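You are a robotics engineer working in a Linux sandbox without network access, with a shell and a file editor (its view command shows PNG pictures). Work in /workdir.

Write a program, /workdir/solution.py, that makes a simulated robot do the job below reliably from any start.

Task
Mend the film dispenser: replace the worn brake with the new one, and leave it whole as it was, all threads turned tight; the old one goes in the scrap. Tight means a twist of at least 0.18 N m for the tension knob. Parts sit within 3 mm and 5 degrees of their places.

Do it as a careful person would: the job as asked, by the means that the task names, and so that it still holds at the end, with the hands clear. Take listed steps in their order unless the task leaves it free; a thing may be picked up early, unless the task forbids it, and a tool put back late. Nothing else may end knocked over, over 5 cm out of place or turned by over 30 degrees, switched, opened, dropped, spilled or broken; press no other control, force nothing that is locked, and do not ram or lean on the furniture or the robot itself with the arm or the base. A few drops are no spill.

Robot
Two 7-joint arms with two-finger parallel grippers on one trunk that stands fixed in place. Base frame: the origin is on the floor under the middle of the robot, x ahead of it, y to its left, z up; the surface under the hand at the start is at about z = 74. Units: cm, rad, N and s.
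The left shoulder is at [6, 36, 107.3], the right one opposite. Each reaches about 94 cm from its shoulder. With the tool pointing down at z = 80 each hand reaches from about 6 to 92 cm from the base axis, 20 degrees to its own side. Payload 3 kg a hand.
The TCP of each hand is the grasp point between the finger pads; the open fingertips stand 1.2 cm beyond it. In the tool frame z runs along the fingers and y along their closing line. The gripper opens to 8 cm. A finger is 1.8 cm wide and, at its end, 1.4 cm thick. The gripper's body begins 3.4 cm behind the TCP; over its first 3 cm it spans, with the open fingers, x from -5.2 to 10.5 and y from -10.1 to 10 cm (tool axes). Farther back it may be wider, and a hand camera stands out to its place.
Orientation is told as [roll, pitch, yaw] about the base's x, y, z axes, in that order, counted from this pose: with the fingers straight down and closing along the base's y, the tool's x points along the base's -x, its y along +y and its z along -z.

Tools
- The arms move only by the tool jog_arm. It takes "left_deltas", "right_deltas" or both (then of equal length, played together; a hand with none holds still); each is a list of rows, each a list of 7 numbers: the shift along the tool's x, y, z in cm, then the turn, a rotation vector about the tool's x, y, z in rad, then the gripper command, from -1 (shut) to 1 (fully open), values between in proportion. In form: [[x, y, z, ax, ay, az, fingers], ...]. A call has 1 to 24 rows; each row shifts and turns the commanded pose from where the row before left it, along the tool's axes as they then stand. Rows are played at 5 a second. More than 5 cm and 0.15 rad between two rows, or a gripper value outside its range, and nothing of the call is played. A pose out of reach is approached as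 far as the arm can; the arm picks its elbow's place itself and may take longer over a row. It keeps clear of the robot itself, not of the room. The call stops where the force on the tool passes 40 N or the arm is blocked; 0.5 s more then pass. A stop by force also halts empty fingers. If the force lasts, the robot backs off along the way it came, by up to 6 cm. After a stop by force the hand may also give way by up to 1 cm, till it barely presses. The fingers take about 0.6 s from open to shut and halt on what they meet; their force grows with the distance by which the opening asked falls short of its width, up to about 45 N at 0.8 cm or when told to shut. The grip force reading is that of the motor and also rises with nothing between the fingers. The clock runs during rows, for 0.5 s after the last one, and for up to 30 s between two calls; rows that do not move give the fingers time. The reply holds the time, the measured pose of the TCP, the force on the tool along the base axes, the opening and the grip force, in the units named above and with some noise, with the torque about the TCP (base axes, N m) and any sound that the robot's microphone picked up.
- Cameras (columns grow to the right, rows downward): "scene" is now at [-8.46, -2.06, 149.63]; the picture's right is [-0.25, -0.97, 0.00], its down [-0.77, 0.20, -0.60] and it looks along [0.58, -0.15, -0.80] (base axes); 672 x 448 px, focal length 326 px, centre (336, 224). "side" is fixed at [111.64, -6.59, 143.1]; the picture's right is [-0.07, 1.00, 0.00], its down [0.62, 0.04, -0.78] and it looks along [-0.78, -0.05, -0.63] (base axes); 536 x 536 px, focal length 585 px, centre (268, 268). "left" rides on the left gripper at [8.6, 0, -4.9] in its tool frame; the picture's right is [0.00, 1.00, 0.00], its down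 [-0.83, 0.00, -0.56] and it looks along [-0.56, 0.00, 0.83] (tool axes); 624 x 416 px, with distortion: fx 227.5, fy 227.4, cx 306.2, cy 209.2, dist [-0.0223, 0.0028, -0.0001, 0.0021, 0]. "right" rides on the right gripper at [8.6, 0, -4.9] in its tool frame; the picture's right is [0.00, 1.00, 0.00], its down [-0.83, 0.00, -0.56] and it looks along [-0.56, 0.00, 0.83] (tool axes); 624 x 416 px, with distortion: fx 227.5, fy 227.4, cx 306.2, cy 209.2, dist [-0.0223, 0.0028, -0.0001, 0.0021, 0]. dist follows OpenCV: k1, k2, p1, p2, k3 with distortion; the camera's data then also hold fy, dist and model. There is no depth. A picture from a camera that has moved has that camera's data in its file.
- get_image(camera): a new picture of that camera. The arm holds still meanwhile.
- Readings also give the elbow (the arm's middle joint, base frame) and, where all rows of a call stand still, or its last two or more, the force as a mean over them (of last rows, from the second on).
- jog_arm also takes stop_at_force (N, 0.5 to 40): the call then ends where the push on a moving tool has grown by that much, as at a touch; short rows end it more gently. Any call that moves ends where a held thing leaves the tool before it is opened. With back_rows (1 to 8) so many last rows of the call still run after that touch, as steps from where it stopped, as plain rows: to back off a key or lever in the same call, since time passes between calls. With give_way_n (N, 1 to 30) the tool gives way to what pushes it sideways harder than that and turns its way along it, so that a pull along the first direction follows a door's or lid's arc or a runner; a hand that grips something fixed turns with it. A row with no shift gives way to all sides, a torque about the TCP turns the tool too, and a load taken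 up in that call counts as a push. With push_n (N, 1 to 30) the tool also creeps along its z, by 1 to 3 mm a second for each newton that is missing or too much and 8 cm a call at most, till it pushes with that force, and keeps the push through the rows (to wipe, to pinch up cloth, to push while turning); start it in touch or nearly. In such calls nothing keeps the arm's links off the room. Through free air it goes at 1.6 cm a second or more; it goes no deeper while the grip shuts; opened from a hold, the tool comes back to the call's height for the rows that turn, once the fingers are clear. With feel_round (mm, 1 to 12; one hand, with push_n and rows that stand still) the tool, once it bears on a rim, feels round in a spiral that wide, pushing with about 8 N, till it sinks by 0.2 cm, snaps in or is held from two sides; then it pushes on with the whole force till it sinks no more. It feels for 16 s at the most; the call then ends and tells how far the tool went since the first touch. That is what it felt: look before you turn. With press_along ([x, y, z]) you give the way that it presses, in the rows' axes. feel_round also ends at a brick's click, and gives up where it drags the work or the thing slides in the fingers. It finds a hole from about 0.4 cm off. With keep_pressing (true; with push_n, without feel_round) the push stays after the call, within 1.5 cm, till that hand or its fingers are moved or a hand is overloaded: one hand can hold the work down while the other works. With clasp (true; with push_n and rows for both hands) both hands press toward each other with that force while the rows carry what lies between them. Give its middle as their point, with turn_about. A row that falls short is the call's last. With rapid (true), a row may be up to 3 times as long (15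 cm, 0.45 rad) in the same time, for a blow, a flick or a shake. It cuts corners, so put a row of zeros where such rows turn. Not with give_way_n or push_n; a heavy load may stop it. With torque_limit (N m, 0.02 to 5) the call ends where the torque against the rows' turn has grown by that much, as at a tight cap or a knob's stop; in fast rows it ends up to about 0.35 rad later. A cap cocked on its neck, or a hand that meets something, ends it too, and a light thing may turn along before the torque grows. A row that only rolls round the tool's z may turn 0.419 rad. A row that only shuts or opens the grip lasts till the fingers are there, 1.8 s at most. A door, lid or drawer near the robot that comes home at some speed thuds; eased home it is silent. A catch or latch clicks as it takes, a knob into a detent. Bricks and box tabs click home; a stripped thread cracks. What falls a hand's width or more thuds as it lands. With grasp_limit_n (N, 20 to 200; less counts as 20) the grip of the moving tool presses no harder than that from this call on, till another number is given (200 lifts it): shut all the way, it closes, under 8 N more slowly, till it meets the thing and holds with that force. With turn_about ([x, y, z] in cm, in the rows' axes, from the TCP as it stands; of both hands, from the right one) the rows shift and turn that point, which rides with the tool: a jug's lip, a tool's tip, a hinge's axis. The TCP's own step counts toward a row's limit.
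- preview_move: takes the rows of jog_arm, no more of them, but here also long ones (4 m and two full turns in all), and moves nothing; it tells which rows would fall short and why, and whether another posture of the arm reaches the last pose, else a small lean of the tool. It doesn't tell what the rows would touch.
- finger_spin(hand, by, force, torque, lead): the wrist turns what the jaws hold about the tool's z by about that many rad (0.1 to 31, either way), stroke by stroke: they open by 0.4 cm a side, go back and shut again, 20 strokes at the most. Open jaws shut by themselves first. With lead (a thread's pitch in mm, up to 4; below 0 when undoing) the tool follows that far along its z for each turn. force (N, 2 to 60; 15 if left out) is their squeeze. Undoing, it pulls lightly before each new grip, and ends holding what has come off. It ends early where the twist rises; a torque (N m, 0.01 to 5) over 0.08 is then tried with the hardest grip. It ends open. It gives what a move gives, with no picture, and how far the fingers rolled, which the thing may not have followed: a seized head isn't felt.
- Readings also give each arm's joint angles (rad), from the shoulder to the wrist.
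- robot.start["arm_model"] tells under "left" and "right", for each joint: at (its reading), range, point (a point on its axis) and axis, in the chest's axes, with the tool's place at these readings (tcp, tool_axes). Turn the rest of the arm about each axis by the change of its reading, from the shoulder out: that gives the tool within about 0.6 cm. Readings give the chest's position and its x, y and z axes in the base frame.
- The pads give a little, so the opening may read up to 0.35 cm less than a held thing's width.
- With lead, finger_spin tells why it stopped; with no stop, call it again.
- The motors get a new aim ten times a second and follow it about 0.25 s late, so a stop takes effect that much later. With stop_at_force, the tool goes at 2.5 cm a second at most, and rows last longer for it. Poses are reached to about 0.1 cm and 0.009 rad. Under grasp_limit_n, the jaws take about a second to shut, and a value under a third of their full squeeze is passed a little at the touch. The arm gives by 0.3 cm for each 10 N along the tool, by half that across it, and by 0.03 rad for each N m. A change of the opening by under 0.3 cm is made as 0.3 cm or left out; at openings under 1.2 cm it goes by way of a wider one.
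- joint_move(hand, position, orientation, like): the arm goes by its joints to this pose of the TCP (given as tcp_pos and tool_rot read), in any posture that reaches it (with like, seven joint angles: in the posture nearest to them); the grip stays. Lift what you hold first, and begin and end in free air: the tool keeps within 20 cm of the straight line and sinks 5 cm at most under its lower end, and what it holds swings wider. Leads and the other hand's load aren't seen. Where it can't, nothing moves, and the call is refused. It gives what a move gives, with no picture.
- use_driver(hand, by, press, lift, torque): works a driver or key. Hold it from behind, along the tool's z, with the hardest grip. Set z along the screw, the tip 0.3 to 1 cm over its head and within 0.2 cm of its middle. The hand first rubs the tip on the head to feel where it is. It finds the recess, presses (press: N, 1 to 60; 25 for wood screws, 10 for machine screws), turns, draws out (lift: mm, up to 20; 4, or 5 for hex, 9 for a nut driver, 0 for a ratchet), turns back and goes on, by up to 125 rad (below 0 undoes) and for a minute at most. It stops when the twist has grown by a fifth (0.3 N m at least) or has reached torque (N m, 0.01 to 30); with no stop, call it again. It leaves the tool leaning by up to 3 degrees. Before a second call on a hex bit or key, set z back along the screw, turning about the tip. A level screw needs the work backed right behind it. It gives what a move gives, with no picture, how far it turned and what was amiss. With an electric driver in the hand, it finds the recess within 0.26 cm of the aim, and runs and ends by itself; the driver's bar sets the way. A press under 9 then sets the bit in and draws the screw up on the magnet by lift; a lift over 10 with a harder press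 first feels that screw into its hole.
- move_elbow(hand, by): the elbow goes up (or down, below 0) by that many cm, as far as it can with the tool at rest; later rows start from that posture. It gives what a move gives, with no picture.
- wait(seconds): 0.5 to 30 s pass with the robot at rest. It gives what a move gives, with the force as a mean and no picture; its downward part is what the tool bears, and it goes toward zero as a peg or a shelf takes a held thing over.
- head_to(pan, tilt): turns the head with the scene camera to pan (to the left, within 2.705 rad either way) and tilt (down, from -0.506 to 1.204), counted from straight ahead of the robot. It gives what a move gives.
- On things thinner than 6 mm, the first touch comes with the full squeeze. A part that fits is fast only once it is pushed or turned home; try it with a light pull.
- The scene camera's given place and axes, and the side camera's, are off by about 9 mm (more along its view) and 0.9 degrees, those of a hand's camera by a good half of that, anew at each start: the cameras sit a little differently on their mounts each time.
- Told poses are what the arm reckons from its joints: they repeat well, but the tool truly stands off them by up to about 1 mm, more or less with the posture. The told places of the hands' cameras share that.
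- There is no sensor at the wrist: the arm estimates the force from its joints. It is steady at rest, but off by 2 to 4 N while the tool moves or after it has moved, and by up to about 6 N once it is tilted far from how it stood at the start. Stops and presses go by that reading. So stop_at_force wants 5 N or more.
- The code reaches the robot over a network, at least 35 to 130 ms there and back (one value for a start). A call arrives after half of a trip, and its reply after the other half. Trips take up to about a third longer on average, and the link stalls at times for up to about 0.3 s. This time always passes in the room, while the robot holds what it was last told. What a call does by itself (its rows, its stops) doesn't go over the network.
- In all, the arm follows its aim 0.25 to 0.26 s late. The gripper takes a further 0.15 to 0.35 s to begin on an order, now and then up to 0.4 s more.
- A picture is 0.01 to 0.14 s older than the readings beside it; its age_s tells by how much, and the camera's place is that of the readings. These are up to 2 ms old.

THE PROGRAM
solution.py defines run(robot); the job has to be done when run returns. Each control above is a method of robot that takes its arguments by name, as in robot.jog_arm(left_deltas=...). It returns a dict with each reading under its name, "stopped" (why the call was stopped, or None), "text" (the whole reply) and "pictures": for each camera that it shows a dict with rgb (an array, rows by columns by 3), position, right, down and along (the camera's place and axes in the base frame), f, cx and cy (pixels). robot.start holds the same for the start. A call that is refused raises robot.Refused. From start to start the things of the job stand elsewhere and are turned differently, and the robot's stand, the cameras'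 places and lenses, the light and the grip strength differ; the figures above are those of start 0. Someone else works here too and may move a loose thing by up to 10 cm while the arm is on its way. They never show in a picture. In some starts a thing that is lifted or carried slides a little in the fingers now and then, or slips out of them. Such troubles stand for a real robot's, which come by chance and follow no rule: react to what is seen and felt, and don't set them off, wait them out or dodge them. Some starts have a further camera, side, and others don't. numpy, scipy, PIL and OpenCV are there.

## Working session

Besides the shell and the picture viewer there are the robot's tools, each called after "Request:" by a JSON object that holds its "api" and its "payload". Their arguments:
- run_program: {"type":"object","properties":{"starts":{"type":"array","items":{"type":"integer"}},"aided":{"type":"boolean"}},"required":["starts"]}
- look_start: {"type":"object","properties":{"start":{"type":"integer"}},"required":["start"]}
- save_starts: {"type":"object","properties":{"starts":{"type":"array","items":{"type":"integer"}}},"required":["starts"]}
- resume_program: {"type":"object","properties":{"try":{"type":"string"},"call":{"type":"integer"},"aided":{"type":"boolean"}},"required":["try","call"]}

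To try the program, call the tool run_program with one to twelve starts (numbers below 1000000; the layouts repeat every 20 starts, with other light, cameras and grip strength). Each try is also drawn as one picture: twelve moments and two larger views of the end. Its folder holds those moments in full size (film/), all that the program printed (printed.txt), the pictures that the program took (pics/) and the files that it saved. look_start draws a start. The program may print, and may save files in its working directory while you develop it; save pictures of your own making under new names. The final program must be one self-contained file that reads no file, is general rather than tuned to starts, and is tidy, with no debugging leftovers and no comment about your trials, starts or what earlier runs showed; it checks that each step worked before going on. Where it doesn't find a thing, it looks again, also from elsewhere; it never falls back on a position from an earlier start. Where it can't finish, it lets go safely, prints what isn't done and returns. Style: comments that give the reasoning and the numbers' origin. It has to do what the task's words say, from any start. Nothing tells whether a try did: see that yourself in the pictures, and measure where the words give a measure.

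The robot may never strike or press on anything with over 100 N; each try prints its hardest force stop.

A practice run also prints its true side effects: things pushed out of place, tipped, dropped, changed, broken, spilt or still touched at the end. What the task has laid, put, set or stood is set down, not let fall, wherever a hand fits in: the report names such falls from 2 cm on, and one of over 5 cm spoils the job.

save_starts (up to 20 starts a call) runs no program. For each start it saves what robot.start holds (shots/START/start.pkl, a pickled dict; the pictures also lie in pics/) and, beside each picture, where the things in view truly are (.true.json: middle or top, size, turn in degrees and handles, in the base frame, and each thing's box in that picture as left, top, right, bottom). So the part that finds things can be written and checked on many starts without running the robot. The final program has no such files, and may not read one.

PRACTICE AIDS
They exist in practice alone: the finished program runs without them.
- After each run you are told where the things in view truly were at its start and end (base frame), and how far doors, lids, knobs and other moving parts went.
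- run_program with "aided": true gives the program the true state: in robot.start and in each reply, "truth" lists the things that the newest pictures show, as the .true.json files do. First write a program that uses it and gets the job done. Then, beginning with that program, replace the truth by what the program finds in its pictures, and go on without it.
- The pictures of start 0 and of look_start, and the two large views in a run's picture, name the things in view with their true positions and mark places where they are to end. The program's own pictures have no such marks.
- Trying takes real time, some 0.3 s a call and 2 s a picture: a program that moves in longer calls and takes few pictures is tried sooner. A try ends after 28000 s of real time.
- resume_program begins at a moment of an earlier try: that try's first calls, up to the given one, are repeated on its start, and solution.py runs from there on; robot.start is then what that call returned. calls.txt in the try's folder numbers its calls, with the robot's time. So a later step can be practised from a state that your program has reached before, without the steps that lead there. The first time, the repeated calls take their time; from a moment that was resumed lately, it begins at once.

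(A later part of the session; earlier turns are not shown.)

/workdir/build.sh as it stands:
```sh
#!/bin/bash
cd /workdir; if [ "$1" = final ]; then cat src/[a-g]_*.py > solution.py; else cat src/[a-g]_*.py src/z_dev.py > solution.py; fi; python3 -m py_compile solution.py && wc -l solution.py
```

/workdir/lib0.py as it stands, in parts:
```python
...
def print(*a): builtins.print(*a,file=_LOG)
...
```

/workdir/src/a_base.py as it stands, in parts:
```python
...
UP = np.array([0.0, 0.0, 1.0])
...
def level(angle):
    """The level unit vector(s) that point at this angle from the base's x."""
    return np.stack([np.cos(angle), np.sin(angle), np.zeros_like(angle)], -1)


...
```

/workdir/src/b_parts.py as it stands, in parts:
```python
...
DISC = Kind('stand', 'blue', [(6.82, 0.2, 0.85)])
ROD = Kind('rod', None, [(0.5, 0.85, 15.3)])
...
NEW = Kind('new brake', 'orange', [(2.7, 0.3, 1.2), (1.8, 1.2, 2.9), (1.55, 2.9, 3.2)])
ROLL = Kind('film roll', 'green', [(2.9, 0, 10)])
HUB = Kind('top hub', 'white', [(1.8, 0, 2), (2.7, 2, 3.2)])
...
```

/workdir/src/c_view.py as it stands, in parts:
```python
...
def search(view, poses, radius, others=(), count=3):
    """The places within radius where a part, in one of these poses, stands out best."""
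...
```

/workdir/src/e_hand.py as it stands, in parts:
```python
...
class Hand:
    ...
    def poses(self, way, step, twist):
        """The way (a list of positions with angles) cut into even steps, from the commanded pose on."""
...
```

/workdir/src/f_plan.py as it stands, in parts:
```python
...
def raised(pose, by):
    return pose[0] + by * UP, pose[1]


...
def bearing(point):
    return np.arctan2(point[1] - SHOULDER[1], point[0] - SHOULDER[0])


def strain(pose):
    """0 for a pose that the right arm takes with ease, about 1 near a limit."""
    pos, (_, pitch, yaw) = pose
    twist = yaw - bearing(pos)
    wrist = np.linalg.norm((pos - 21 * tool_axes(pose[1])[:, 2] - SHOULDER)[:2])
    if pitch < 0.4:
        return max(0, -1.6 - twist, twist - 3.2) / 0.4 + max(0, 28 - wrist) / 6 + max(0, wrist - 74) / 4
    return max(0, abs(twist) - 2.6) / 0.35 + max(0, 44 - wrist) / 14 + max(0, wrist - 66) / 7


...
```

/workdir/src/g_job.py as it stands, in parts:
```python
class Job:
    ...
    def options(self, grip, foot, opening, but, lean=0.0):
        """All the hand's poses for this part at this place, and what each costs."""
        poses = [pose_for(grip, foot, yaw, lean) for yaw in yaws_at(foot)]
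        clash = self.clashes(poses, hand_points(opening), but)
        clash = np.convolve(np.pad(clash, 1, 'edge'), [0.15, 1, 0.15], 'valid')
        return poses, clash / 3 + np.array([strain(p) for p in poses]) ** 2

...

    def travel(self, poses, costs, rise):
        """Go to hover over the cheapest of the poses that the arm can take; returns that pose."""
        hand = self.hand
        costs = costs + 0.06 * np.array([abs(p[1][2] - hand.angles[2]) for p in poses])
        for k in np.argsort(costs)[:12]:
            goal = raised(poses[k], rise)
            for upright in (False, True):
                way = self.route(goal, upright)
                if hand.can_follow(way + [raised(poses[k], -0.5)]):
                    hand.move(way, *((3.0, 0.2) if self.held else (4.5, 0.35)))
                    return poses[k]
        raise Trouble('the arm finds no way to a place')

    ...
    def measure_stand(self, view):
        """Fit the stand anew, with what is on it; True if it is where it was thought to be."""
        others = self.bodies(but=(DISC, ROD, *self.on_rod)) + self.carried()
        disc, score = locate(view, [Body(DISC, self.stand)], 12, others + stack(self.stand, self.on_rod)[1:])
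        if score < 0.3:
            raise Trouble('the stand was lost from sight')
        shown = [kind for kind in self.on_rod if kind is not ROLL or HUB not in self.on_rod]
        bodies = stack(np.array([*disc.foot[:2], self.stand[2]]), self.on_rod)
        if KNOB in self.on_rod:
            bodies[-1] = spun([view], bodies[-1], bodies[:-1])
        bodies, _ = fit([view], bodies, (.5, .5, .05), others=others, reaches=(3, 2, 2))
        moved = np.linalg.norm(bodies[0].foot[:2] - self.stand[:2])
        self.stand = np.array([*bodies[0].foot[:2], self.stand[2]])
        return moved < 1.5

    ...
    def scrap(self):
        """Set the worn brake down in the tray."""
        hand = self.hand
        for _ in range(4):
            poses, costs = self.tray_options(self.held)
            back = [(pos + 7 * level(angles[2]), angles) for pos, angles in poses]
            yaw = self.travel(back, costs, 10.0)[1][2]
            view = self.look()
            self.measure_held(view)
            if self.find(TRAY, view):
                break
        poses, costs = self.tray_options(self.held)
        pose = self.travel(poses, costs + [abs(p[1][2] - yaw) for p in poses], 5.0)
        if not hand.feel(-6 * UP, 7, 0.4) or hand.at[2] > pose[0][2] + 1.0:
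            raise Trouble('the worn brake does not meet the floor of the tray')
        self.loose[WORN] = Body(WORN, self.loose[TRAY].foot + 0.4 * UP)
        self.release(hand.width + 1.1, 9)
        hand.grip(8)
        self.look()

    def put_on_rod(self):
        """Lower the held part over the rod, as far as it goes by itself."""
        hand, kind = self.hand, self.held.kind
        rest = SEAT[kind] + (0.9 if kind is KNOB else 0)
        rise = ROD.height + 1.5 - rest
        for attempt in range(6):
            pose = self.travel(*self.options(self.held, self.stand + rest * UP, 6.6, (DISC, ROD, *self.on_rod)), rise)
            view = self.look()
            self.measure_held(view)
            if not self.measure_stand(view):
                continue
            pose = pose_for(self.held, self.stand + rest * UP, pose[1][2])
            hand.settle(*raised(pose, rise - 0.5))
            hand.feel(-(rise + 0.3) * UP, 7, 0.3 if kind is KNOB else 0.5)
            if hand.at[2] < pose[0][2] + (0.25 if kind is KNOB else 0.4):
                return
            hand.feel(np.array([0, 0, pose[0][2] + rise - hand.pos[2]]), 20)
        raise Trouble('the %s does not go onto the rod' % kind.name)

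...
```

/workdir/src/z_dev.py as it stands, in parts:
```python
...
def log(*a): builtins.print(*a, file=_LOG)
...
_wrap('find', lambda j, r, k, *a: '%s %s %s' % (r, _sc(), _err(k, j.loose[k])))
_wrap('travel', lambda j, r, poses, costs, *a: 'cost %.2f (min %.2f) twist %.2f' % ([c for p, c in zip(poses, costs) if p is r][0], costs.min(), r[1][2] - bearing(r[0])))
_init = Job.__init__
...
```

```bash
cd /workdir; for s in 0 8; do echo "--- $s"; grep -v "^  " runs/013_start$s/log.txt | cut -c1-170| head -42; done; echo; tail -32 runs/013_start16/log.txt | head -14 | cut -c1-330
```

```text
--- 0
> survey 0
= calibrate ERR stand 0.05 -0.14 -0.02 tilt 0.0/0 mount -0.19 -0.01 0.14 -0.15 -0.32 -0.46
> unscrew 15.8
> take tension knob  15.8
= travel cost 0.00 (min 0.00) twist -0.44
= measure_stand True 0.99 0.01 ERR stand 0.08 -0.11 -0.02 tilt 0.0/0
> lift 97.4
> park 99.1
= travel cost 0.01 (min 0.00) twist 3.23
= measure_held q 0.65 foot -0.06 0.06 1.96 axis 0.05 0.00 -1.00 ERR tension knob -0.13 -0.06 -0.07 tilt 2.9/1
= find True 0.92 0.16 ERR tension knob 0.17 -0.15 0.03 tilt 0.0/0
> take film roll  107.4
= travel cost 0.00 (min 0.00) twist 2.97
= measure_stand True 0.97 0.00 ERR stand 0.08 -0.15 -0.02 tilt 0.0/0
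> lift 115.5
> park 122.2
= travel cost 0.00 (min 0.00) twist 2.57
= measure_held q 0.84 foot -0.04 0.08 9.43 axis 0.01 -0.00 -1.00 ERR film roll 0.00 -0.09 0.06 tilt 0.5/0
= find True 0.50 0.08 ERR film roll -0.01 -0.05 0.03 tilt 0.0/0
> take worn brake  131.1
= travel cost 0.00 (min 0.00) twist 0.09
= measure_stand True 0.94 0.00 ERR stand -0.02 -0.03 -0.02 tilt 0.0/0
> lift 145.3
> scrap 152.6
= travel cost 0.16 (min 0.16) twist -1.37
= measure_held q 0.95 foot -2.30 -0.01 1.69 axis 0.90 -0.00 -0.43 ERR worn brake 0.05 -0.04 0.03 tilt 19.0/17
= find True 0.48 0.15 ERR scrap tray -0.17 -0.02 0.03 tilt 0.0/0
= travel cost 0.18 (min 0.18) twist -1.49
> take new brake  164.7
= travel cost 0.00 (min 0.00) twist -0.56
= find True 1.00 0.19 ERR new brake 0.15 -0.02 0.03 tilt 0.0/0
> lift 173.8
> seat 175.5
> put_on_rod 175.5
= travel cost 0.00 (min 0.00) twist -0.82
= measure_held q 0.91 foot -2.26 -0.06 1.92 axis 0.89 0.00 -0.46 ERR new brake 0.10 -0.06 -0.05 tilt 0.2/0
!! measure_stand Trouble('the stand was lost from sight')
Traceback (most recent call last):
<run_path>.Trouble: the stand was lost from sight

--- 8
> survey 0
= calibrate ERR stand 0.23 -0.18 -0.03 tilt 0.0/0 mount 0.36 0.03 0.28 0.18 0.25 0.65
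> unscrew 16.8
> take tension knob  16.8
= travel cost 0.00 (min 0.00) twist -0.44
= measure_stand True 0.97 0.00 ERR stand 0.20 -0.15 -0.03 tilt 0.0/0
> lift 100.0
> park 101.7
= travel cost 0.00 (min 0.00) twist 2.97
= measure_held q 0.72 foot -0.30 0.10 1.93 axis 0.06 -0.00 -1.00 ERR tension knob -0.15 -0.27 -0.15 tilt 3.9/1
= find True 0.95 0.29 ERR tension knob 0.23 -0.14 0.02 tilt 0.0/0
> take film roll  110.3
= travel cost 0.00 (min 0.00) twist 3.10
= measure_stand True 0.94 0.00 ERR stand 0.26 -0.14 -0.03 tilt 0.0/0
> lift 120.0
> park 126.7
= travel cost 0.01 (min 0.00) twist 2.71
= measure_held q 0.75 foot -0.00 0.18 9.56 axis 0.00 -0.01 -1.00 ERR film roll 0.19 -0.13 0.10 tilt 0.5/1
= find True 0.49 0.06 ERR film roll 0.07 -0.14 0.02 tilt 0.0/0
> take worn brake  136.6
= travel cost 0.00 (min 0.00) twist 2.57
= measure_stand True 0.96 0.00 ERR stand 0.16 -0.23 -0.03 tilt 0.0/0
> lift 148.5
> scrap 155.8
= travel cost 1.37 (min 1.12) twist 2.53
= measure_held q 0.63 foot -2.13 0.10 1.82 axis 0.88 0.01 -0.48 ERR worn brake 0.25 -0.15 0.18 tilt 15.6/17
= find True 0.60 0.47 ERR scrap tray -0.00 -0.50 0.01 tilt 0.0/0
= travel cost 1.63 (min 1.63) twist 2.57
> take new brake  167.9
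= travel cost 0.38 (min 0.38) twist 2.70
= find True 0.95 0.02 ERR new brake 0.17 -0.31 0.01 tilt 0.0/0
> lift 177.0
> seat 178.8
> put_on_rod 178.8
= travel cost 0.00 (min 0.00) twist 2.57
= measure_held q 0.78 foot -2.15 0.09 1.77 axis 0.88 0.00 -0.47 ERR new brake 0.14 -0.16 0.09 tilt 0.9/0
!! measure_stand Trouble('the stand was lost from sight')
Traceback (most recent call last):
<run_path>.Trouble: the stand was lost from sight


  62 jog_ 115.2 35.99 -6.85 86.41 | 0.00 0.00 -2.29 F -1 0 1 Tz 0.15 w 7.97 0 
  63 jog_ 117.1 35.99 -6.85 86.42 | 0.00 0.00 -2.29 F -0 0 0 Tz 0.14 w 5.76 21 
> lift 117.1
  64 jog_ 122.4 35.97 -6.79 98.40 | 0.00 0.00 -2.29 F 0 -0 -3 Tz 0.02 w 5.76 21 rel 0.0 0.0 4.6 t0
  65 jog_ 123.8 35.97 -6.85 100.41 | 0.00 0.00 -2.29 F -0 -1 -4 Tz -0.02 w 5.76 21 rel -0.0 0.1 4.6 t0
> park 123.8
  67 jog_ 127.5 31.23 -21.71 86.67 | 0.00 -0.00 -2.54 F 0 0 -1 Tz 0.15 w 5.76 21 rel 0.0 0.1 4.7 t0
= travel cost 0.01 (min 0.00) twist 3.23
  68 pic 13 park
= measure_held q 0.82 foot -0.09 -0.05 9.47 axis 0.01 0.00 -1.00 ERR film roll -0.04 0.09 0.20 tilt 0.5/0
  69 jog_ 128.4 31.22 -21.70 86.68 | 0.00 -0.00 -2.54 F 0 0 -1 Tz 0.17 w 5.76 21 rel -0.1 0.1 4.7 t0 right hand out of reach, approached as far as the arm can: row 1 (row 1: joint 4, 7 at its end (1 is at the shoulder); short by 0.8 cm and 0.017 rad)
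!! park Trouble('the arm did not reach its pose')
Traceback (most recent call last):
  File "solution.py", line 1060, in run
```

```bash
cd /workdir; python3 - <<'E'
s=open('src/f_plan.py').read()
s=s.replace("max(0, -1.6 - twist, twist - 3.2) / 0.4 + max(0, 28 - wrist) / 6","max(0, -1.2 - twist, twist - 2.7) / 0.7 + max(0, 38 - wrist) / 7")
open('src/f_plan.py','w').write(s)
s=open('src/g_job.py').read()
s=s.replace("""            pose = self.travel(*self.options(self.held, self.stand + rest * UP, 6.6, (DISC, ROD, *self.on_rod)), rise)
""","""            poses, costs = self.options(self.held, self.stand + rest * UP, 6.6, (DISC, ROD, *self.on_rod))
            pose = self.travel(poses, costs, rise, back=8.0 * (kind is NEW))
""")
s=s.replace("def travel(self, poses, costs, rise):","def travel(self, poses, costs, rise, back=0.0):")
s=s.replace("""            goal = raised(poses[k], rise)
""","""            pos, angles = poses[k]
            goal = pos + rise * UP + back * level(angles[2]), angles
            tolerance = [(pos - 0.5 * UP + off * level(bearing(pos)), angles + [0, 0, 0.1 * off]) for off in (-1, 1)]
""")
s=s.replace("way + [raised(poses[k], -0.5)]","way + tolerance")
s=s.replace("""            back = [(pos + 7 * level(angles[2]), angles) for pos, angles in poses]
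            yaw = self.travel(back, costs, 10.0)[1][2]""","""            yaw = self.travel(poses, costs, 10.0, back=8.0)[1][2]""")
s=s.replace("        shown = [kind for kind in self.on_rod if kind is not ROLL or HUB not in self.on_rod]\n","")
open('src/g_job.py','w').write(s)
s=open('src/z_dev.py').read()
s=s.replace("lambda j, r, poses, costs, *a:","lambda j, r, poses, costs, *a, **k:")
open('src/z_dev.py','w').write(s)
E
./build.sh; cat > summ.py <<'E'
import sys,glob,re
for d in sorted(glob.glob(f'runs/{sys.argv[1]}_start*'),key=lambda x:int(x.split('start')[1])):
    L=open(d+'/log.txt').read().split('\n'); print('==',d,open(d+'/printed.txt').read().strip().replace('\n',' / ')[-200:])
    step='';rel=None
    for l in L:
        if l.startswith('>'): step=l; rel=None if 'take' in l else rel
        m=re.search(r'rel (\S+) (\S+) (\S+) t(\d+)',l)
        show=l.startswith('!!') or (l.startswith('=') and 'False' in l) or 'heard' in l or 'stopped' in l and 'STOP-F' not in l or 'out of reach' in l
        if m:
            r=[float(x) for x in m.groups()[:3]]
            if rel and max(abs(a-b) for a,b in zip(r,rel))>.25: show=True; l='SLIDE from %s: '%rel+l
            rel=r
        if show: print('  ',step[2:],'::',l.strip()[:int(sys.argv[2]) if len(sys.argv)>2 else 230])
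E
```

```text
1066 solution.py
```

Request:
{"api": "run_program", "payload": {"starts": [0,1,2,3,4,5,6,7,8,16], "aided": true}}

```text
start 0: the program ran to its end; ended at 331 s after 158 calls; force stops 0; side effects: none; picture: runs/014_start0/film.png
truly, at the start (base frame, cm): film dispenser stand middle [44.2, -11.5, 81.7], turned -90.0 degrees; new brake middle [33.1, -25.8, 75.6], turned -121.0 degrees; narrow film roll middle [44.2, -11.5, 81.8], turned -90.0 degrees; top hub middle [44.2, -11.5, 86.4], turned -90.0 degrees; tension knob middle [44.2, -11.5, 89.2], turned -90.0 degrees; worn brake middle [44.2, -11.5, 77.2], turned -90.0 degrees; scrap top [48.0, 2.8, 74.4], turned 90.0 degrees; hook pack middle [54.5, -41.5, 75.0], turned -92.0 degrees; caster wheel middle [53.4, 17.5, 81.7], turned to 0.0 degrees (shut 0.0, open 360.0); screw tin middle [44.5, -41.5, 75.0], turned -100.0 degrees; caster wheel middle [45.4, 17.5, 81.7], turned to -0.0 degrees (shut 0.0, open 360.0); pin pack middle [51.5, -49.2, 75.0], turned -84.0 degrees; caster wheel middle [53.4, 24.5, 81.7], turned to 0.0 degrees (shut 0.0, open 360.0); caster wheel middle [45.4, 24.5, 81.7], turned to -0.0 degrees (shut 0.0, open 360.0); brake caster middle [53.2, 17.5, 78.4], turned 0.0 degrees; plain caster middle [44.2, 17.5, 78.4], turned 0.0 degrees
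truly, at the end (base frame, cm): film dispenser stand middle [44.3, -12.1, 81.7], turned -93.0 degrees; new brake middle [44.3, -12.2, 77.2], turned -127.0 degrees; narrow film roll middle [44.2, -12.1, 81.8], turned -94.0 degrees; top hub middle [44.2, -12.1, 86.4], turned -94.0 degrees; tension knob middle [44.3, -12.1, 89.2], turned -89.0 degrees; worn brake middle [47.7, 2.9, 76.0], turned 156.0 degrees; scrap top [48.0, 2.8, 74.4], turned 90.0 degrees; scrap tray middle [48.0, 2.8, 75.4], turned -90.0 degrees; caster wheel middle [45.4, 17.5, 81.7], turned to -0.0 degrees (shut 0.0, open 360.0); caster wheel middle [53.4, 17.5, 81.7], turned to 0.0 degrees (shut 0.0, open 360.0); plain caster middle [44.2, 17.5, 78.4], turned 0.0 degrees; brake caster middle [53.2, 17.5, 78.4], turned 0.0 degrees; screw tin middle [44.5, -41.5, 75.0], turned -100.0 degrees; hook pack middle [54.5, -41.5, 75.0], turned -92.0 degrees; doorstop middle [34.0, -41.5, 75.1], turned 175.0 degrees; caster block middle [48.0, 21.0, 75.7], turned -90.0 degrees
truly, parts that move: caster wheel turns from 0 (shut) to 360 (open) degrees: 0 at the start, 0 to 0 on the way, 0 at the end; caster wheel turns from 0 (shut) to 360 (open) degrees: -0 at the start, -0 to -0 on the way, -0 at the end; caster wheel turns from 0 (shut) to 360 (open) degrees: 0 at the start, 0 to 0 on the way, 0 at the end; caster wheel turns from 0 (shut) to 360 (open) degrees: -0 at the start, -0 to -0 on the way, -0 at the end; red parts box inner wall turns from 90 (shut) to 0 (open) degrees: -0 at the start, -0 to -0 on the way, -0 at the end; red parts box wall top turns from 90 (shut) to 0 (open) degrees: -0 at the start, -0 to -0 on the way, -0 at the end; red parts box left front ear turns from 90 (shut) to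 0 (open) degrees: -0 at the start, -0 to -0 on the way, -0 at the end; red parts box front wall turns from 90 (shut) to 0 (open) degrees: -0 at the start, -0 to -0 on the way, -0 at the end
end 331.0

start 1: the program ran to its end; ended at 110 s after 50 calls; force stops 0; side effects: none; picture: runs/014_start1/film.png
truly, at the start (base frame, cm): film dispenser stand middle [40.8, -3.6, 81.7], turned -93.0 degrees; new brake middle [54.4, -3.3, 75.6], turned -11.0 degrees; narrow film roll middle [40.8, -3.6, 81.8], turned -93.0 degrees; top hub middle [40.8, -3.6, 86.4], turned -93.0 degrees; tension knob middle [40.8, -3.6, 89.2], turned -93.0 degrees; worn brake middle [40.8, -3.6, 77.2], turned -93.0 degrees; scrap top [48.0, 12.8, 74.4], turned 90.0 degrees; caster wheel middle [53.4, 27.5, 81.7], turned to 0.0 degrees (shut 0.0, open 360.0); caster wheel middle [53.4, 34.5, 81.7], turned to 0.0 degrees (shut 0.0, open 360.0); caster wheel middle [45.4, 27.5, 81.7], turned to -0.0 degrees (shut 0.0, open 360.0); brake caster middle [53.2, 27.5, 78.4], turned 0.0 degrees; caster wheel middle [45.4, 34.5, 81.7], turned to -0.0 degrees (shut 0.0, open 360.0); brake caster middle [53.2, 34.5, 78.4], turned 0.0 degrees; plain caster middle [44.3, 27.5, 78.4], turned 0.0 degrees; caster block middle [48.0, 31.0, 75.7], turned -90.0 degrees; scrap tray middle [48.0, 12.8, 75.4], turned -90.0 degrees
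truly, at the end (base frame, cm): film dispenser stand middle [40.7, -3.5, 81.7], turned -92.0 degrees; new brake middle [54.4, -3.3, 75.6], turned -11.0 degrees; narrow film roll middle [40.7, -3.5, 81.8], turned -92.0 degrees; top hub middle [40.7, -3.5, 86.4], turned -92.0 degrees; tension knob middle [64.1, -9.5, 76.2], turned 132.0 degrees; worn brake middle [40.7, -3.5, 77.2], turned -92.0 degrees; scrap top [48.0, 12.8, 74.4], turned 90.0 degrees; screw tin middle [44.5, -31.5, 75.0], turned -100.0 degrees; doorstop middle [34.0, -31.5, 75.1], turned 175.0 degrees; hook pack middle [54.5, -31.5, 75.0], turned -92.0 degrees; remote middle [36.5, -39.2, 74.9], turned -87.0 degrees; pin pack middle [51.5, -39.2, 75.0], turned -84.0 degrees; red parts box inner wall middle [44.5, -48.1, 74.1], turned to -0.0 degrees (shut 90.0, open 0.0); scrap tray middle [48.0, 12.8, 75.4], turned -90.0 degrees; dispenser leaflet middle [76.1, -7.7, 87.3], turned -71.0 degrees; red parts box wall top middle [44.5, -51.0, 74.1], turned to -0.0 degrees (shut 90.0, open 0.0)
truly, parts that move: caster wheel turns from 0 (shut) to 360 (open) degrees: 0 at the start, 0 to 0 on the way, 0 at the end; caster wheel turns from 0 (shut) to 360 (open) degrees: 0 at the start, 0 to 0 on the way, 0 at the end; caster wheel turns from 0 (shut) to 360 (open) degrees: -0 at the start, -0 to -0 on the way, -0 at the end; caster wheel turns from 0 (shut) to 360 (open) degrees: -0 at the start, -0 to -0 on the way, -0 at the end; caster wheel turns from 0 (shut) to 360 (open) degrees: -0 at the start, -0 to -0 on the way, -0 at the end; red parts box inner wall turns from 90 (shut) to 0 (open) degrees: -0 at the start, -0 to -0 on the way, -0 at the end; red parts box wall top turns from 90 (shut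) to 0 (open) degrees: -0 at the start, -0 to -0 on the way, -0 at the end
EXC Dropped('the part slipped out of the fingers')
end 109.5

start 2: the program ran to its end; ended at 171 s after 91 calls; force stops 0; side effects: wrapper worn is still touched; wrapper stand is still touched; picture: runs/014_start2/film.png
truly, at the start (base frame, cm): film dispenser stand middle [46.9, -4.3, 81.7], turned -90.0 degrees; new brake middle [34.1, -8.8, 75.6], turned 133.0 degrees; narrow film roll middle [46.9, -4.3, 81.8], turned -90.0 degrees; top hub middle [46.9, -4.3, 86.4], turned -90.0 degrees; tension knob middle [46.9, -4.3, 89.2], turned -90.0 degrees; worn brake middle [46.9, -4.3, 77.2], turned -90.0 degrees; scrap top [48.0, 12.8, 74.4], turned 90.0 degrees; caster wheel middle [53.4, 27.5, 81.7], turned to 0.0 degrees (shut 0.0, open 360.0); caster wheel middle [45.4, 27.5, 81.7], turned to -0.0 degrees (shut 0.0, open 360.0); caster wheel middle [53.4, 34.5, 81.7], turned to 0.0 degrees (shut 0.0, open 360.0); caster wheel middle [45.4, 34.5, 81.7], turned to -0.0 degrees (shut 0.0, open 360.0); brake caster middle [53.2, 27.5, 78.4], turned 0.0 degrees; plain caster middle [44.2, 27.5, 78.4], turned 0.0 degrees; brake caster middle [53.2, 34.5, 78.4], turned 0.0 degrees; plain caster middle [44.2, 34.5, 78.4], turned 0.0 degrees; scrap tray middle [48.0, 12.8, 75.4], turned -90.0 degrees
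truly, at the end (base frame, cm): film dispenser stand middle [46.7, -4.4, 81.7], turned -90.0 degrees; new brake middle [34.1, -8.8, 75.6], turned 133.0 degrees; narrow film roll middle [42.0, -19.4, 79.0], turned -83.0 degrees; top hub middle [42.0, -19.3, 83.6], turned -84.0 degrees; tension knob middle [53.9, -17.4, 75.2], turned -80.0 degrees; worn brake middle [47.5, 13.3, 77.0], turned 26.0 degrees; scrap top [48.0, 12.8, 74.4], turned 90.0 degrees; scrap tray middle [48.0, 12.8, 75.4], turned -90.0 degrees; plain caster middle [44.2, 27.5, 78.4], turned 0.0 degrees; caster wheel middle [45.4, 27.5, 81.7], turned to -0.0 degrees (shut 0.0, open 360.0); brake caster middle [53.2, 27.5, 78.4], turned 0.0 degrees; caster wheel middle [53.4, 27.5, 81.7], turned to 0.0 degrees (shut 0.0, open 360.0); caster block middle [48.0, 31.0, 75.7], turned -90.0 degrees; plain caster middle [44.2, 34.5, 78.4], turned 0.0 degrees; caster wheel middle [45.4, 34.5, 81.7], turned to -0.0 degrees (shut 0.0, open 360.0); brake caster middle [53.2, 34.5, 78.4], turned 0.0 degrees
truly, parts that move: caster wheel turns from 0 (shut) to 360 (open) degrees: 0 at the start, 0 to 0 on the way, 0 at the end; caster wheel turns from 0 (shut) to 360 (open) degrees: -0 at the start, -0 to -0 on the way, -0 at the end; caster wheel turns from 0 (shut) to 360 (open) degrees: 0 at the start, 0 to 0 on the way, 0 at the end; caster wheel turns from 0 (shut) to 360 (open) degrees: -0 at the start, -0 to -0 on the way, -0 at the end; red parts box inner wall turns from 90 (shut) to 0 (open) degrees: -0 at the start, -0 to -0 on the way, -0 at the end; red parts box wall top turns from 90 (shut) to 0 (open) degrees: -0 at the start, -0 to -0 on the way, -0 at the end; caster wheel turns from 0 (shut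) to 360 (open) degrees: -0 at the start, -0 to -0 on the way, -0 at the end; red parts box front wall turns from 90 (shut) to 0 (open) degrees: -0 at the start, -0 to -0 on the way, -0 at the end
EXC Trouble('the worn brake does not meet the floor of the tray')
end 170.9

start 3: the program ran to its end; ended at 332 s after 156 calls; force stops 0; side effects: none; picture: runs/014_start3/film.png
truly, at the start (base frame, cm): film dispenser stand middle [38.2, -17.1, 81.7], turned -104.0 degrees; new brake middle [51.9, -9.1, 75.6], turned -16.0 degrees; narrow film roll middle [38.2, -17.1, 81.8], turned -104.0 degrees; top hub middle [38.2, -17.1, 86.4], turned -104.0 degrees; tension knob middle [38.2, -17.1, 89.2], turned -104.0 degrees; worn brake middle [38.2, -17.1, 77.2], turned -104.0 degrees; scrap top [48.0, 7.8, 74.4], turned 90.0 degrees; screw tin middle [44.5, -36.5, 75.0], turned -100.0 degrees; dispenser leaflet middle [79.5, 0.6, 87.3], turned -91.0 degrees; caster wheel middle [53.4, 22.5, 81.7], turned to 0.0 degrees (shut 0.0, open 360.0); hook pack middle [54.5, -36.5, 75.0], turned -92.0 degrees; doorstop middle [34.0, -36.5, 75.1], turned 175.0 degrees; pin pack middle [51.5, -44.2, 75.0], turned -84.0 degrees; remote middle [36.5, -44.2, 74.9], turned -87.0 degrees; caster wheel middle [45.4, 22.5, 81.7], turned to -0.0 degrees (shut 0.0, open 360.0); scrap tray middle [48.0, 7.8, 75.4], turned -90.0 degrees
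truly, at the end (base frame, cm): film dispenser stand middle [37.9, -17.5, 81.7], turned -98.0 degrees; new brake middle [37.8, -17.5, 77.2], turned 19.0 degrees; narrow film roll middle [37.7, -17.4, 81.8], turned -98.0 degrees; top hub middle [37.8, -17.4, 86.4], turned -98.0 degrees; tension knob middle [37.9, -17.5, 89.2], turned 159.0 degrees; worn brake middle [47.6, 8.7, 76.0], turned 140.0 degrees; scrap top [48.0, 7.8, 74.4], turned 90.0 degrees; doorstop middle [34.0, -36.5, 75.1], turned 175.0 degrees; screw tin middle [44.5, -36.5, 75.0], turned -100.0 degrees; hook pack middle [54.5, -36.5, 75.0], turned -92.0 degrees; remote middle [36.5, -44.2, 74.9], turned -87.0 degrees; scrap tray middle [48.0, 7.8, 75.4], turned -90.0 degrees; pin pack middle [51.5, -44.2, 75.0], turned -84.0 degrees; red parts box inner wall middle [44.5, -53.1, 74.1], turned to -0.0 degrees (shut 90.0, open 0.0); dolly frame middle [46.0, 52.5, 76.0], turned -90.0 degrees; caster wheel middle [45.4, 22.5, 81.7], turned to -0.0 degrees (shut 0.0, open 360.0)
truly, parts that move: caster wheel turns from 0 (shut) to 360 (open) degrees: 0 at the start, 0 to 0 on the way, 0 at the end; caster wheel turns from 0 (shut) to 360 (open) degrees: -0 at the start, -0 to -0 on the way, -0 at the end; red parts box inner wall turns from 90 (shut) to 0 (open) degrees: -0 at the start, -0 to -0 on the way, -0 at the end; red parts box wall top turns from 90 (shut) to 0 (open) degrees: -0 at the start, -0 to -0 on the way, -0 at the end; caster wheel turns from 0 (shut) to 360 (open) degrees: -0 at the start, -0 to -0 on the way, -0 at the end; red parts box left front ear turns from 90 (shut) to 0 (open) degrees: -0 at the start, -0 to -0 on the way, -0 at the end; caster wheel turns from 0 (shut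) to 360 (open) degrees: -0 at the start, -0 to -0 on the way, -0 at the end; caster wheel turns from 0 (shut) to 360 (open) degrees: 0 at the start, 0 to 0 on the way, 0 at the end
end 331.9

start 4: the program ran to its end; ended at 243 s after 141 calls; force stops 0; side effects: wrapper brake is still touched; picture: runs/014_start4/film.png
truly, at the start (base frame, cm): film dispenser stand middle [57.4, -6.8, 81.7], turned -100.0 degrees; new brake middle [56.7, -20.2, 75.6], turned 128.0 degrees; narrow film roll middle [57.4, -6.8, 81.8], turned -100.0 degrees; top hub middle [57.4, -6.8, 86.4], turned -100.0 degrees; tension knob middle [57.4, -6.8, 89.2], turned -100.0 degrees; worn brake middle [57.4, -6.8, 77.2], turned -100.0 degrees; scrap top [58.0, 7.8, 74.4], turned 90.0 degrees; caster wheel middle [55.4, 22.5, 81.7], turned to -0.0 degrees (shut 0.0, open 360.0); caster wheel middle [63.4, 22.5, 81.7], turned to 0.0 degrees (shut 0.0, open 360.0); caster wheel middle [55.4, 29.5, 81.7], turned to -0.0 degrees (shut 0.0, open 360.0); caster wheel middle [63.4, 29.5, 81.7], turned to 0.0 degrees (shut 0.0, open 360.0); screw tin middle [54.5, -36.5, 75.0], turned -100.0 degrees; plain caster middle [54.2, 22.5, 78.4], turned 0.0 degrees; doorstop middle [44.0, -36.5, 75.1], turned 175.0 degrees; brake caster middle [63.2, 22.5, 78.4], turned 0.0 degrees; hook pack middle [64.5, -36.5, 75.0], turned -92.0 degrees
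truly, at the end (base frame, cm): film dispenser stand middle [57.4, -6.7, 81.7], turned -99.0 degrees; new brake middle [57.3, -6.6, 92.4], turned 121.0 degrees; narrow film roll middle [42.5, -1.7, 79.0], turned -100.0 degrees; top hub middle [42.6, -1.7, 83.6], turned -100.0 degrees; tension knob middle [44.6, -13.7, 75.2], turned -88.0 degrees; worn brake middle [57.1, 8.1, 76.0], turned -113.0 degrees; scrap top [58.0, 7.8, 74.4], turned 90.0 degrees; scrap tray middle [58.0, 7.8, 75.4], turned -90.0 degrees; caster wheel middle [55.4, 22.5, 81.7], turned to -0.0 degrees (shut 0.0, open 360.0); caster wheel middle [63.4, 22.5, 81.7], turned to 0.0 degrees (shut 0.0, open 360.0); plain caster middle [54.2, 22.5, 78.4], turned 0.0 degrees; brake caster middle [63.2, 22.5, 78.4], turned 0.0 degrees; dispenser leaflet middle [88.8, 4.0, 87.3], turned -82.0 degrees; screw tin middle [54.5, -36.5, 75.0], turned -100.0 degrees; hook pack middle [64.5, -36.5, 75.0], turned -92.0 degrees; caster block middle [58.0, 26.0, 75.7], turned -90.0 degrees
truly, parts that move: caster wheel turns from 0 (shut) to 360 (open) degrees: -0 at the start, -0 to -0 on the way, -0 at the end; caster wheel turns from 0 (shut) to 360 (open) degrees: 0 at the start, 0 to 0 on the way, 0 at the end; caster wheel turns from 0 (shut) to 360 (open) degrees: -0 at the start, -0 to -0 on the way, -0 at the end; caster wheel turns from 0 (shut) to 360 (open) degrees: 0 at the start, 0 to 0 on the way, 0 at the end; caster wheel turns from 0 (shut) to 360 (open) degrees: -0 at the start, -0 to -0 on the way, -0 at the end; red parts box inner wall turns from 90 (shut) to 0 (open) degrees: -0 at the start, -0 to -0 on the way, -0 at the end; red parts box wall top turns from 90 (shut) to 0 (open) degrees: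 -0 at the start, -0 to -0 on the way, -0 at the end; red parts box front wall turns from 90 (shut) to 0 (open) degrees: -0 at the start, -0 to -0 on the way, -0 at the end
EXC Trouble('the new brake does not go onto the rod')
end 242.7

start 5: the program ran to its end; ended at 172 s after 97 calls; force stops 0; side effects: wrapper stand is still touched; picture: runs/014_start5/film.png
truly, at the start (base frame, cm): film dispenser stand middle [34.9, 0.5, 81.7], turned -90.0 degrees; new brake middle [47.7, -12.7, 75.6], turned -134.0 degrees; narrow film roll middle [34.9, 0.5, 81.8], turned -90.0 degrees; top hub middle [34.9, 0.5, 86.4], turned -90.0 degrees; tension knob middle [34.9, 0.5, 89.2], turned -90.0 degrees; worn brake middle [34.9, 0.5, 77.2], turned -90.0 degrees; scrap top [52.0, 9.3, 74.4], turned -22.0 degrees; caster wheel middle [53.4, 37.5, 81.7], turned to 0.0 degrees (shut 0.0, open 360.0); caster wheel middle [45.4, 37.5, 81.7], turned to -0.0 degrees (shut 0.0, open 360.0); brake caster middle [53.2, 37.5, 78.4], turned 0.0 degrees; caster wheel middle [53.4, 44.5, 81.7], turned to 0.0 degrees (shut 0.0, open 360.0); dispenser leaflet middle [75.4, 6.6, 87.3], turned -78.0 degrees; plain caster middle [44.2, 37.5, 78.4], turned 0.0 degrees; scrap tray middle [52.0, 9.3, 75.4], turned 158.0 degrees; caster wheel middle [45.4, 44.5, 81.7], turned to -0.0 degrees (shut 0.0, open 360.0); hook pack middle [54.5, -21.5, 75.0], turned -92.0 degrees
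truly, at the end (base frame, cm): film dispenser stand middle [34.9, 0.4, 81.7], turned -90.0 degrees; new brake middle [47.7, -12.7, 75.6], turned -134.0 degrees; narrow film roll middle [41.9, 25.6, 79.0], turned -180.0 degrees; top hub middle [42.0, 25.6, 83.6], turned -179.0 degrees; tension knob middle [36.2, 15.7, 75.2], turned -53.0 degrees; worn brake middle [51.7, 9.4, 76.0], turned -59.0 degrees; scrap top [52.0, 9.3, 74.4], turned -22.0 degrees; screw tin middle [44.5, -21.5, 75.0], turned -100.0 degrees; hook pack middle [54.5, -21.5, 75.0], turned -92.0 degrees; pin pack middle [51.5, -29.2, 75.0], turned -84.0 degrees; doorstop middle [34.0, -21.5, 75.1], turned 175.0 degrees; remote middle [36.5, -29.2, 74.9], turned -87.0 degrees; scrap tray middle [52.0, 9.3, 75.4], turned 158.0 degrees; red parts box inner wall middle [44.5, -38.1, 74.1], turned to -0.0 degrees (shut 90.0, open 0.0); red parts box wall top middle [44.5, -41.0, 74.1], turned to -0.0 degrees (shut 90.0, open 0.0); red parts box front wall middle [44.5, -44.0, 74.1], turned to -0.0 degrees (shut 90.0, open 0.0)
truly, parts that move: caster wheel turns from 0 (shut) to 360 (open) degrees: 0 at the start, 0 to 0 on the way, 0 at the end; caster wheel turns from 0 (shut) to 360 (open) degrees: -0 at the start, -0 to -0 on the way, -0 at the end; caster wheel turns from 0 (shut) to 360 (open) degrees: 0 at the start, 0 to 0 on the way, 0 at the end; caster wheel turns from 0 (shut) to 360 (open) degrees: -0 at the start, -0 to -0 on the way, -0 at the end; caster wheel turns from 0 (shut) to 360 (open) degrees: -0 at the start, -0 to -0 on the way, -0 at the end; red parts box inner wall turns from 90 (shut) to 0 (open) degrees: -0 at the start, -0 to -0 on the way, -0 at the end; red parts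 box wall top turns from 90 (shut) to 0 (open) degrees: -0 at the start, -0 to -0 on the way, -0 at the end; red parts box front wall turns from 90 (shut) to 0 (open) degrees: -0 at the start, -0 to -0 on the way, -0 at the end
EXC Trouble('the hand met something on its way to the new brake')
end 171.9

start 6: the program ran to its end; ended at 151 s after 80 calls; force stops 0; side effects: wrapper stand is still touched; picture: runs/014_start6/film.png
truly, at the start (base frame, cm): film dispenser stand middle [46.9, -1.4, 81.7], turned -93.0 degrees; new brake middle [40.0, -16.0, 75.6], turned 94.0 degrees; narrow film roll middle [46.9, -1.4, 81.8], turned -93.0 degrees; top hub middle [46.9, -1.4, 86.4], turned -93.0 degrees; tension knob middle [46.9, -1.4, 89.2], turned -93.0 degrees; worn brake middle [46.9, -1.4, 77.2], turned -93.0 degrees; scrap top [48.0, 17.8, 74.4], turned 90.0 degrees; caster wheel middle [53.4, 32.5, 81.7], turned to 0.0 degrees (shut 0.0, open 360.0); caster wheel middle [53.4, 39.5, 81.7], turned to 0.0 degrees (shut 0.0, open 360.0); caster wheel middle [45.4, 32.5, 81.7], turned to -0.0 degrees (shut 0.0, open 360.0); dispenser leaflet middle [72.4, 8.3, 87.3], turned -101.0 degrees; brake caster middle [53.2, 32.5, 78.4], turned 0.0 degrees; screw tin middle [44.5, -26.5, 75.0], turned -100.0 degrees; hook pack middle [54.5, -26.5, 75.0], turned -92.0 degrees; caster wheel middle [45.4, 39.5, 81.7], turned to -0.0 degrees (shut 0.0, open 360.0); pin pack middle [51.5, -34.2, 75.0], turned -84.0 degrees
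truly, at the end (base frame, cm): film dispenser stand middle [47.0, -1.4, 81.7], turned -93.0 degrees; new brake middle [40.0, -16.0, 75.6], turned 94.0 degrees; narrow film roll middle [52.0, -16.5, 79.0], turned -107.0 degrees; top hub middle [52.0, -16.6, 83.6], turned -108.0 degrees; tension knob middle [33.6, 5.4, 75.2], turned -58.0 degrees; worn brake middle [47.0, -1.4, 77.2], turned -90.0 degrees; scrap top [48.0, 17.8, 74.4], turned 90.0 degrees; scrap tray middle [48.0, 17.8, 75.4], turned -90.0 degrees; screw tin middle [44.5, -26.5, 75.0], turned -100.0 degrees; dispenser leaflet middle [72.4, 8.3, 87.3], turned -101.0 degrees; hook pack middle [54.5, -26.5, 75.0], turned -92.0 degrees; doorstop middle [34.0, -26.5, 75.1], turned 175.0 degrees; caster wheel middle [45.4, 32.5, 81.7], turned to -0.0 degrees (shut 0.0, open 360.0); plain caster middle [44.2, 32.5, 78.4], turned 0.0 degrees; pin pack middle [51.5, -34.2, 75.0], turned -84.0 degrees; caster wheel middle [53.4, 32.5, 81.7], turned to 0.0 degrees (shut 0.0, open 360.0)
truly, parts that move: caster wheel turns from 0 (shut) to 360 (open) degrees: 0 at the start, 0 to 0 on the way, 0 at the end; caster wheel turns from 0 (shut) to 360 (open) degrees: 0 at the start, 0 to 0 on the way, 0 at the end; caster wheel turns from 0 (shut) to 360 (open) degrees: -0 at the start, -0 to -0 on the way, -0 at the end; caster wheel turns from 0 (shut) to 360 (open) degrees: -0 at the start, -0 to -0 on the way, -0 at the end; caster wheel turns from 0 (shut) to 360 (open) degrees: -0 at the start, -0 to -0 on the way, -0 at the end; red parts box inner wall turns from 90 (shut) to 0 (open) degrees: -0 at the start, -0 to -0 on the way, -0 at the end; red parts box wall top turns from 90 (shut) to 0 (open) degrees: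 -0 at the start, -0 to -0 on the way, -0 at the end; red parts box left front ear turns from 90 (shut) to 0 (open) degrees: -0 at the start, -0 to -0 on the way, -0 at the end
EXC Trouble('the worn brake does not come free')
end 151.4

start 7: the program ran to its end; ended at 159 s after 88 calls; force stops 0; side effects: wrapper worn is still touched; picture: runs/014_start7/film.png
truly, at the start (base frame, cm): film dispenser stand middle [43.7, -2.4, 81.7], turned -83.0 degrees; new brake middle [58.0, -16.8, 75.6], turned -14.0 degrees; narrow film roll middle [43.7, -2.4, 81.8], turned -83.0 degrees; top hub middle [43.7, -2.4, 86.4], turned -83.0 degrees; tension knob middle [43.7, -2.4, 89.2], turned -83.0 degrees; worn brake middle [43.7, -2.4, 77.2], turned -83.0 degrees; scrap top [48.0, 12.8, 74.4], turned 90.0 degrees; caster wheel middle [53.4, 27.5, 81.7], turned to 0.0 degrees (shut 0.0, open 360.0); caster wheel middle [45.4, 27.5, 81.7], turned to -0.0 degrees (shut 0.0, open 360.0); hook pack middle [54.5, -31.5, 75.0], turned -92.0 degrees; screw tin middle [44.5, -31.5, 75.0], turned -100.0 degrees; brake caster middle [53.2, 27.5, 78.4], turned 0.0 degrees; caster wheel middle [53.4, 34.5, 81.7], turned to 0.0 degrees (shut 0.0, open 360.0); pin pack middle [51.5, -39.2, 75.0], turned -84.0 degrees; scrap tray middle [48.0, 12.8, 75.4], turned -90.0 degrees; plain caster middle [44.2, 27.5, 78.4], turned 0.0 degrees
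truly, at the end (base frame, cm): film dispenser stand middle [43.7, -2.4, 81.7], turned -83.0 degrees; new brake middle [58.0, -16.8, 75.6], turned -14.0 degrees; narrow film roll middle [32.7, 6.6, 79.0], turned -81.0 degrees; top hub middle [32.8, 6.7, 83.6], turned -81.0 degrees; tension knob middle [58.8, -1.5, 75.2], turned -109.0 degrees; worn brake middle [49.3, 5.2, 86.8], turned -157.0 degrees; scrap top [48.0, 12.8, 74.4], turned 90.0 degrees; scrap tray middle [48.0, 12.8, 75.4], turned -90.0 degrees; caster wheel middle [45.4, 27.5, 81.7], turned to -0.0 degrees (shut 0.0, open 360.0); caster wheel middle [53.4, 27.5, 81.7], turned to 0.0 degrees (shut 0.0, open 360.0); brake caster middle [53.2, 27.5, 78.4], turned 0.0 degrees; plain caster middle [44.2, 27.5, 78.4], turned 0.0 degrees; caster block middle [48.0, 31.0, 75.7], turned -90.0 degrees; caster wheel middle [45.4, 34.5, 81.7], turned to -0.0 degrees (shut 0.0, open 360.0); caster wheel middle [53.4, 34.5, 81.7], turned to 0.0 degrees (shut 0.0, open 360.0); brake caster middle [53.2, 34.5, 78.4], turned 0.0 degrees
truly, parts that move: caster wheel turns from 0 (shut) to 360 (open) degrees: 0 at the start, 0 to 0 on the way, 0 at the end; caster wheel turns from 0 (shut) to 360 (open) degrees: -0 at the start, -0 to -0 on the way, -0 at the end; caster wheel turns from 0 (shut) to 360 (open) degrees: 0 at the start, 0 to 0 on the way, 0 at the end; red parts box inner wall turns from 90 (shut) to 0 (open) degrees: -0 at the start, -0 to -0 on the way, -0 at the end; red parts box wall top turns from 90 (shut) to 0 (open) degrees: -0 at the start, -0 to -0 on the way, -0 at the end; red parts box left front ear turns from 90 (shut) to 0 (open) degrees: -0 at the start, -0 to -0 on the way, -0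 at the end; caster wheel turns from 0 (shut) to 360 (open) degrees: -0 at the start, -0 to -0 on the way, -0 at the end
EXC Trouble('the scrap tray is not where it was')
end 158.6

start 8: the program ran to its end; ended at 144 s after 78 calls; force stops 0; side effects: wrapper stand is still touched; picture: runs/014_start8/film.png
truly, at the start (base frame, cm): film dispenser stand middle [70.5, -1.5, 81.7], turned -91.0 degrees; new brake middle [76.3, -14.2, 75.6], turned 179.0 degrees; narrow film roll middle [70.5, -1.5, 81.8], turned -91.0 degrees; top hub middle [70.5, -1.5, 86.4], turned -91.0 degrees; tension knob middle [70.5, -1.5, 89.2], turned -91.0 degrees; worn brake middle [70.5, -1.5, 77.2], turned -91.0 degrees; scrap top [73.0, 17.8, 74.4], turned 90.0 degrees; caster wheel middle [70.4, 32.5, 81.7], turned to -0.0 degrees (shut 0.0, open 360.0); caster wheel middle [78.4, 32.5, 81.7], turned to 0.0 degrees (shut 0.0, open 360.0); caster wheel middle [70.4, 39.5, 81.7], turned to -0.0 degrees (shut 0.0, open 360.0); plain caster middle [69.3, 32.5, 78.4], turned 0.0 degrees; caster wheel middle [78.4, 39.5, 81.7], turned to 0.0 degrees (shut 0.0, open 360.0); brake caster middle [78.2, 32.5, 78.4], turned 0.0 degrees; plain caster middle [69.3, 39.5, 78.4], turned 0.0 degrees; scrap tray middle [73.0, 17.8, 75.4], turned -90.0 degrees; caster block middle [73.0, 36.0, 75.7], turned -90.0 degrees
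truly, at the end (base frame, cm): film dispenser stand middle [70.6, -1.5, 81.7], turned -90.0 degrees; new brake middle [76.3, -14.2, 75.6], turned 179.0 degrees; narrow film roll middle [55.5, 19.7, 79.0], turned -93.0 degrees; top hub middle [55.4, 19.8, 83.6], turned -93.0 degrees; tension knob middle [58.0, 5.5, 75.2], turned -54.0 degrees; worn brake middle [70.6, -1.6, 77.2], turned -90.0 degrees; scrap top [73.0, 17.8, 74.4], turned 90.0 degrees; scrap tray middle [73.0, 17.8, 75.4], turned -90.0 degrees; screw tin middle [69.5, -26.5, 75.0], turned -100.0 degrees; hook pack middle [79.5, -26.5, 75.0], turned -92.0 degrees; doorstop middle [59.0, -26.5, 75.1], turned 175.0 degrees; dispenser leaflet middle [98.7, 14.3, 87.3], turned -73.0 degrees; pin pack middle [76.5, -34.2, 75.0], turned -84.0 degrees; remote middle [61.5, -34.2, 74.9], turned -87.0 degrees; plain caster middle [69.3, 32.5, 78.4], turned 0.0 degrees; caster wheel middle [70.4, 32.5, 81.7], turned to -0.0 degrees (shut 0.0, open 360.0)
truly, parts that move: caster wheel turns from 0 (shut) to 360 (open) degrees: -0 at the start, -0 to -0 on the way, -0 at the end; caster wheel turns from 0 (shut) to 360 (open) degrees: 0 at the start, 0 to 0 on the way, 0 at the end; caster wheel turns from 0 (shut) to 360 (open) degrees: -0 at the start, -0 to -0 on the way, -0 at the end; caster wheel turns from 0 (shut) to 360 (open) degrees: 0 at the start, 0 to 0 on the way, 0 at the end; caster wheel turns from 0 (shut) to 360 (open) degrees: -0 at the start, -0 to -0 on the way, -0 at the end
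EXC Trouble('the hand met something on its way to the worn brake')
end 144.4

start 16: the program ran to its end; ended at 164 s after 90 calls; force stops 0; side effects: wrapper worn is still touched; picture: runs/014_start16/film.png
truly, at the start (base frame, cm): film dispenser stand middle [36.1, -6.9, 81.7], turned -77.0 degrees; new brake middle [52.5, -23.6, 75.6], turned -11.0 degrees; narrow film roll middle [36.1, -6.9, 81.8], turned -77.0 degrees; top hub middle [36.1, -6.9, 86.4], turned -77.0 degrees; tension knob middle [36.1, -6.9, 89.2], turned -77.0 degrees; worn brake middle [36.1, -6.9, 77.2], turned -77.0 degrees; scrap top [52.8, 0.6, 74.4], turned -92.0 degrees; caster wheel middle [45.4, 27.5, 81.7], turned to -0.0 degrees (shut 0.0, open 360.0); scrap tray middle [52.8, 0.6, 75.4], turned 88.0 degrees; caster wheel middle [53.4, 27.5, 81.7], turned to 0.0 degrees (shut 0.0, open 360.0); plain caster middle [44.3, 27.5, 78.4], turned 0.0 degrees; brake caster middle [53.2, 27.5, 78.4], turned 0.0 degrees; caster wheel middle [45.4, 34.5, 81.7], turned to -0.0 degrees (shut 0.0, open 360.0); hook pack middle [54.5, -31.5, 75.0], turned -92.0 degrees; caster wheel middle [53.4, 34.5, 81.7], turned to 0.0 degrees (shut 0.0, open 360.0); plain caster middle [44.3, 34.5, 78.4], turned 0.0 degrees
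truly, at the end (base frame, cm): film dispenser stand middle [36.1, -6.9, 81.7], turned -77.0 degrees; new brake middle [52.5, -23.6, 75.6], turned -11.0 degrees; narrow film roll middle [33.2, 18.1, 79.0], turned -88.0 degrees; top hub middle [33.2, 18.1, 83.6], turned -88.0 degrees; tension knob middle [37.2, 8.1, 75.2], turned -41.0 degrees; worn brake middle [53.6, 0.5, 76.1], turned -94.0 degrees; scrap top [52.8, 0.6, 74.4], turned -92.0 degrees; scrap tray middle [52.8, 0.6, 75.4], turned 88.0 degrees; dispenser leaflet middle [72.2, -8.6, 87.3], turned -93.0 degrees; brake caster middle [53.2, 27.5, 78.4], turned 0.0 degrees; caster wheel middle [53.4, 27.5, 81.7], turned to 0.0 degrees (shut 0.0, open 360.0); caster wheel middle [45.4, 27.5, 81.7], turned to -0.0 degrees (shut 0.0, open 360.0); plain caster middle [44.3, 27.5, 78.4], turned 0.0 degrees; caster block middle [48.0, 31.0, 75.7], turned -90.0 degrees; hook pack middle [54.5, -31.5, 75.0], turned -92.0 degrees; screw tin middle [44.5, -31.5, 75.0], turned -100.0 degrees
truly, parts that move: caster wheel turns from 0 (shut) to 360 (open) degrees: -0 at the start, -0 to -0 on the way, -0 at the end; caster wheel turns from 0 (shut) to 360 (open) degrees: 0 at the start, 0 to 0 on the way, 0 at the end; caster wheel turns from 0 (shut) to 360 (open) degrees: -0 at the start, -0 to -0 on the way, -0 at the end; caster wheel turns from 0 (shut) to 360 (open) degrees: 0 at the start, 0 to 0 on the way, 0 at the end; caster wheel turns from 0 (shut) to 360 (open) degrees: -0 at the start, -0 to -0 on the way, -0 at the end
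EXC Trouble('the worn brake does not meet the floor of the tray')
end 163.7
```

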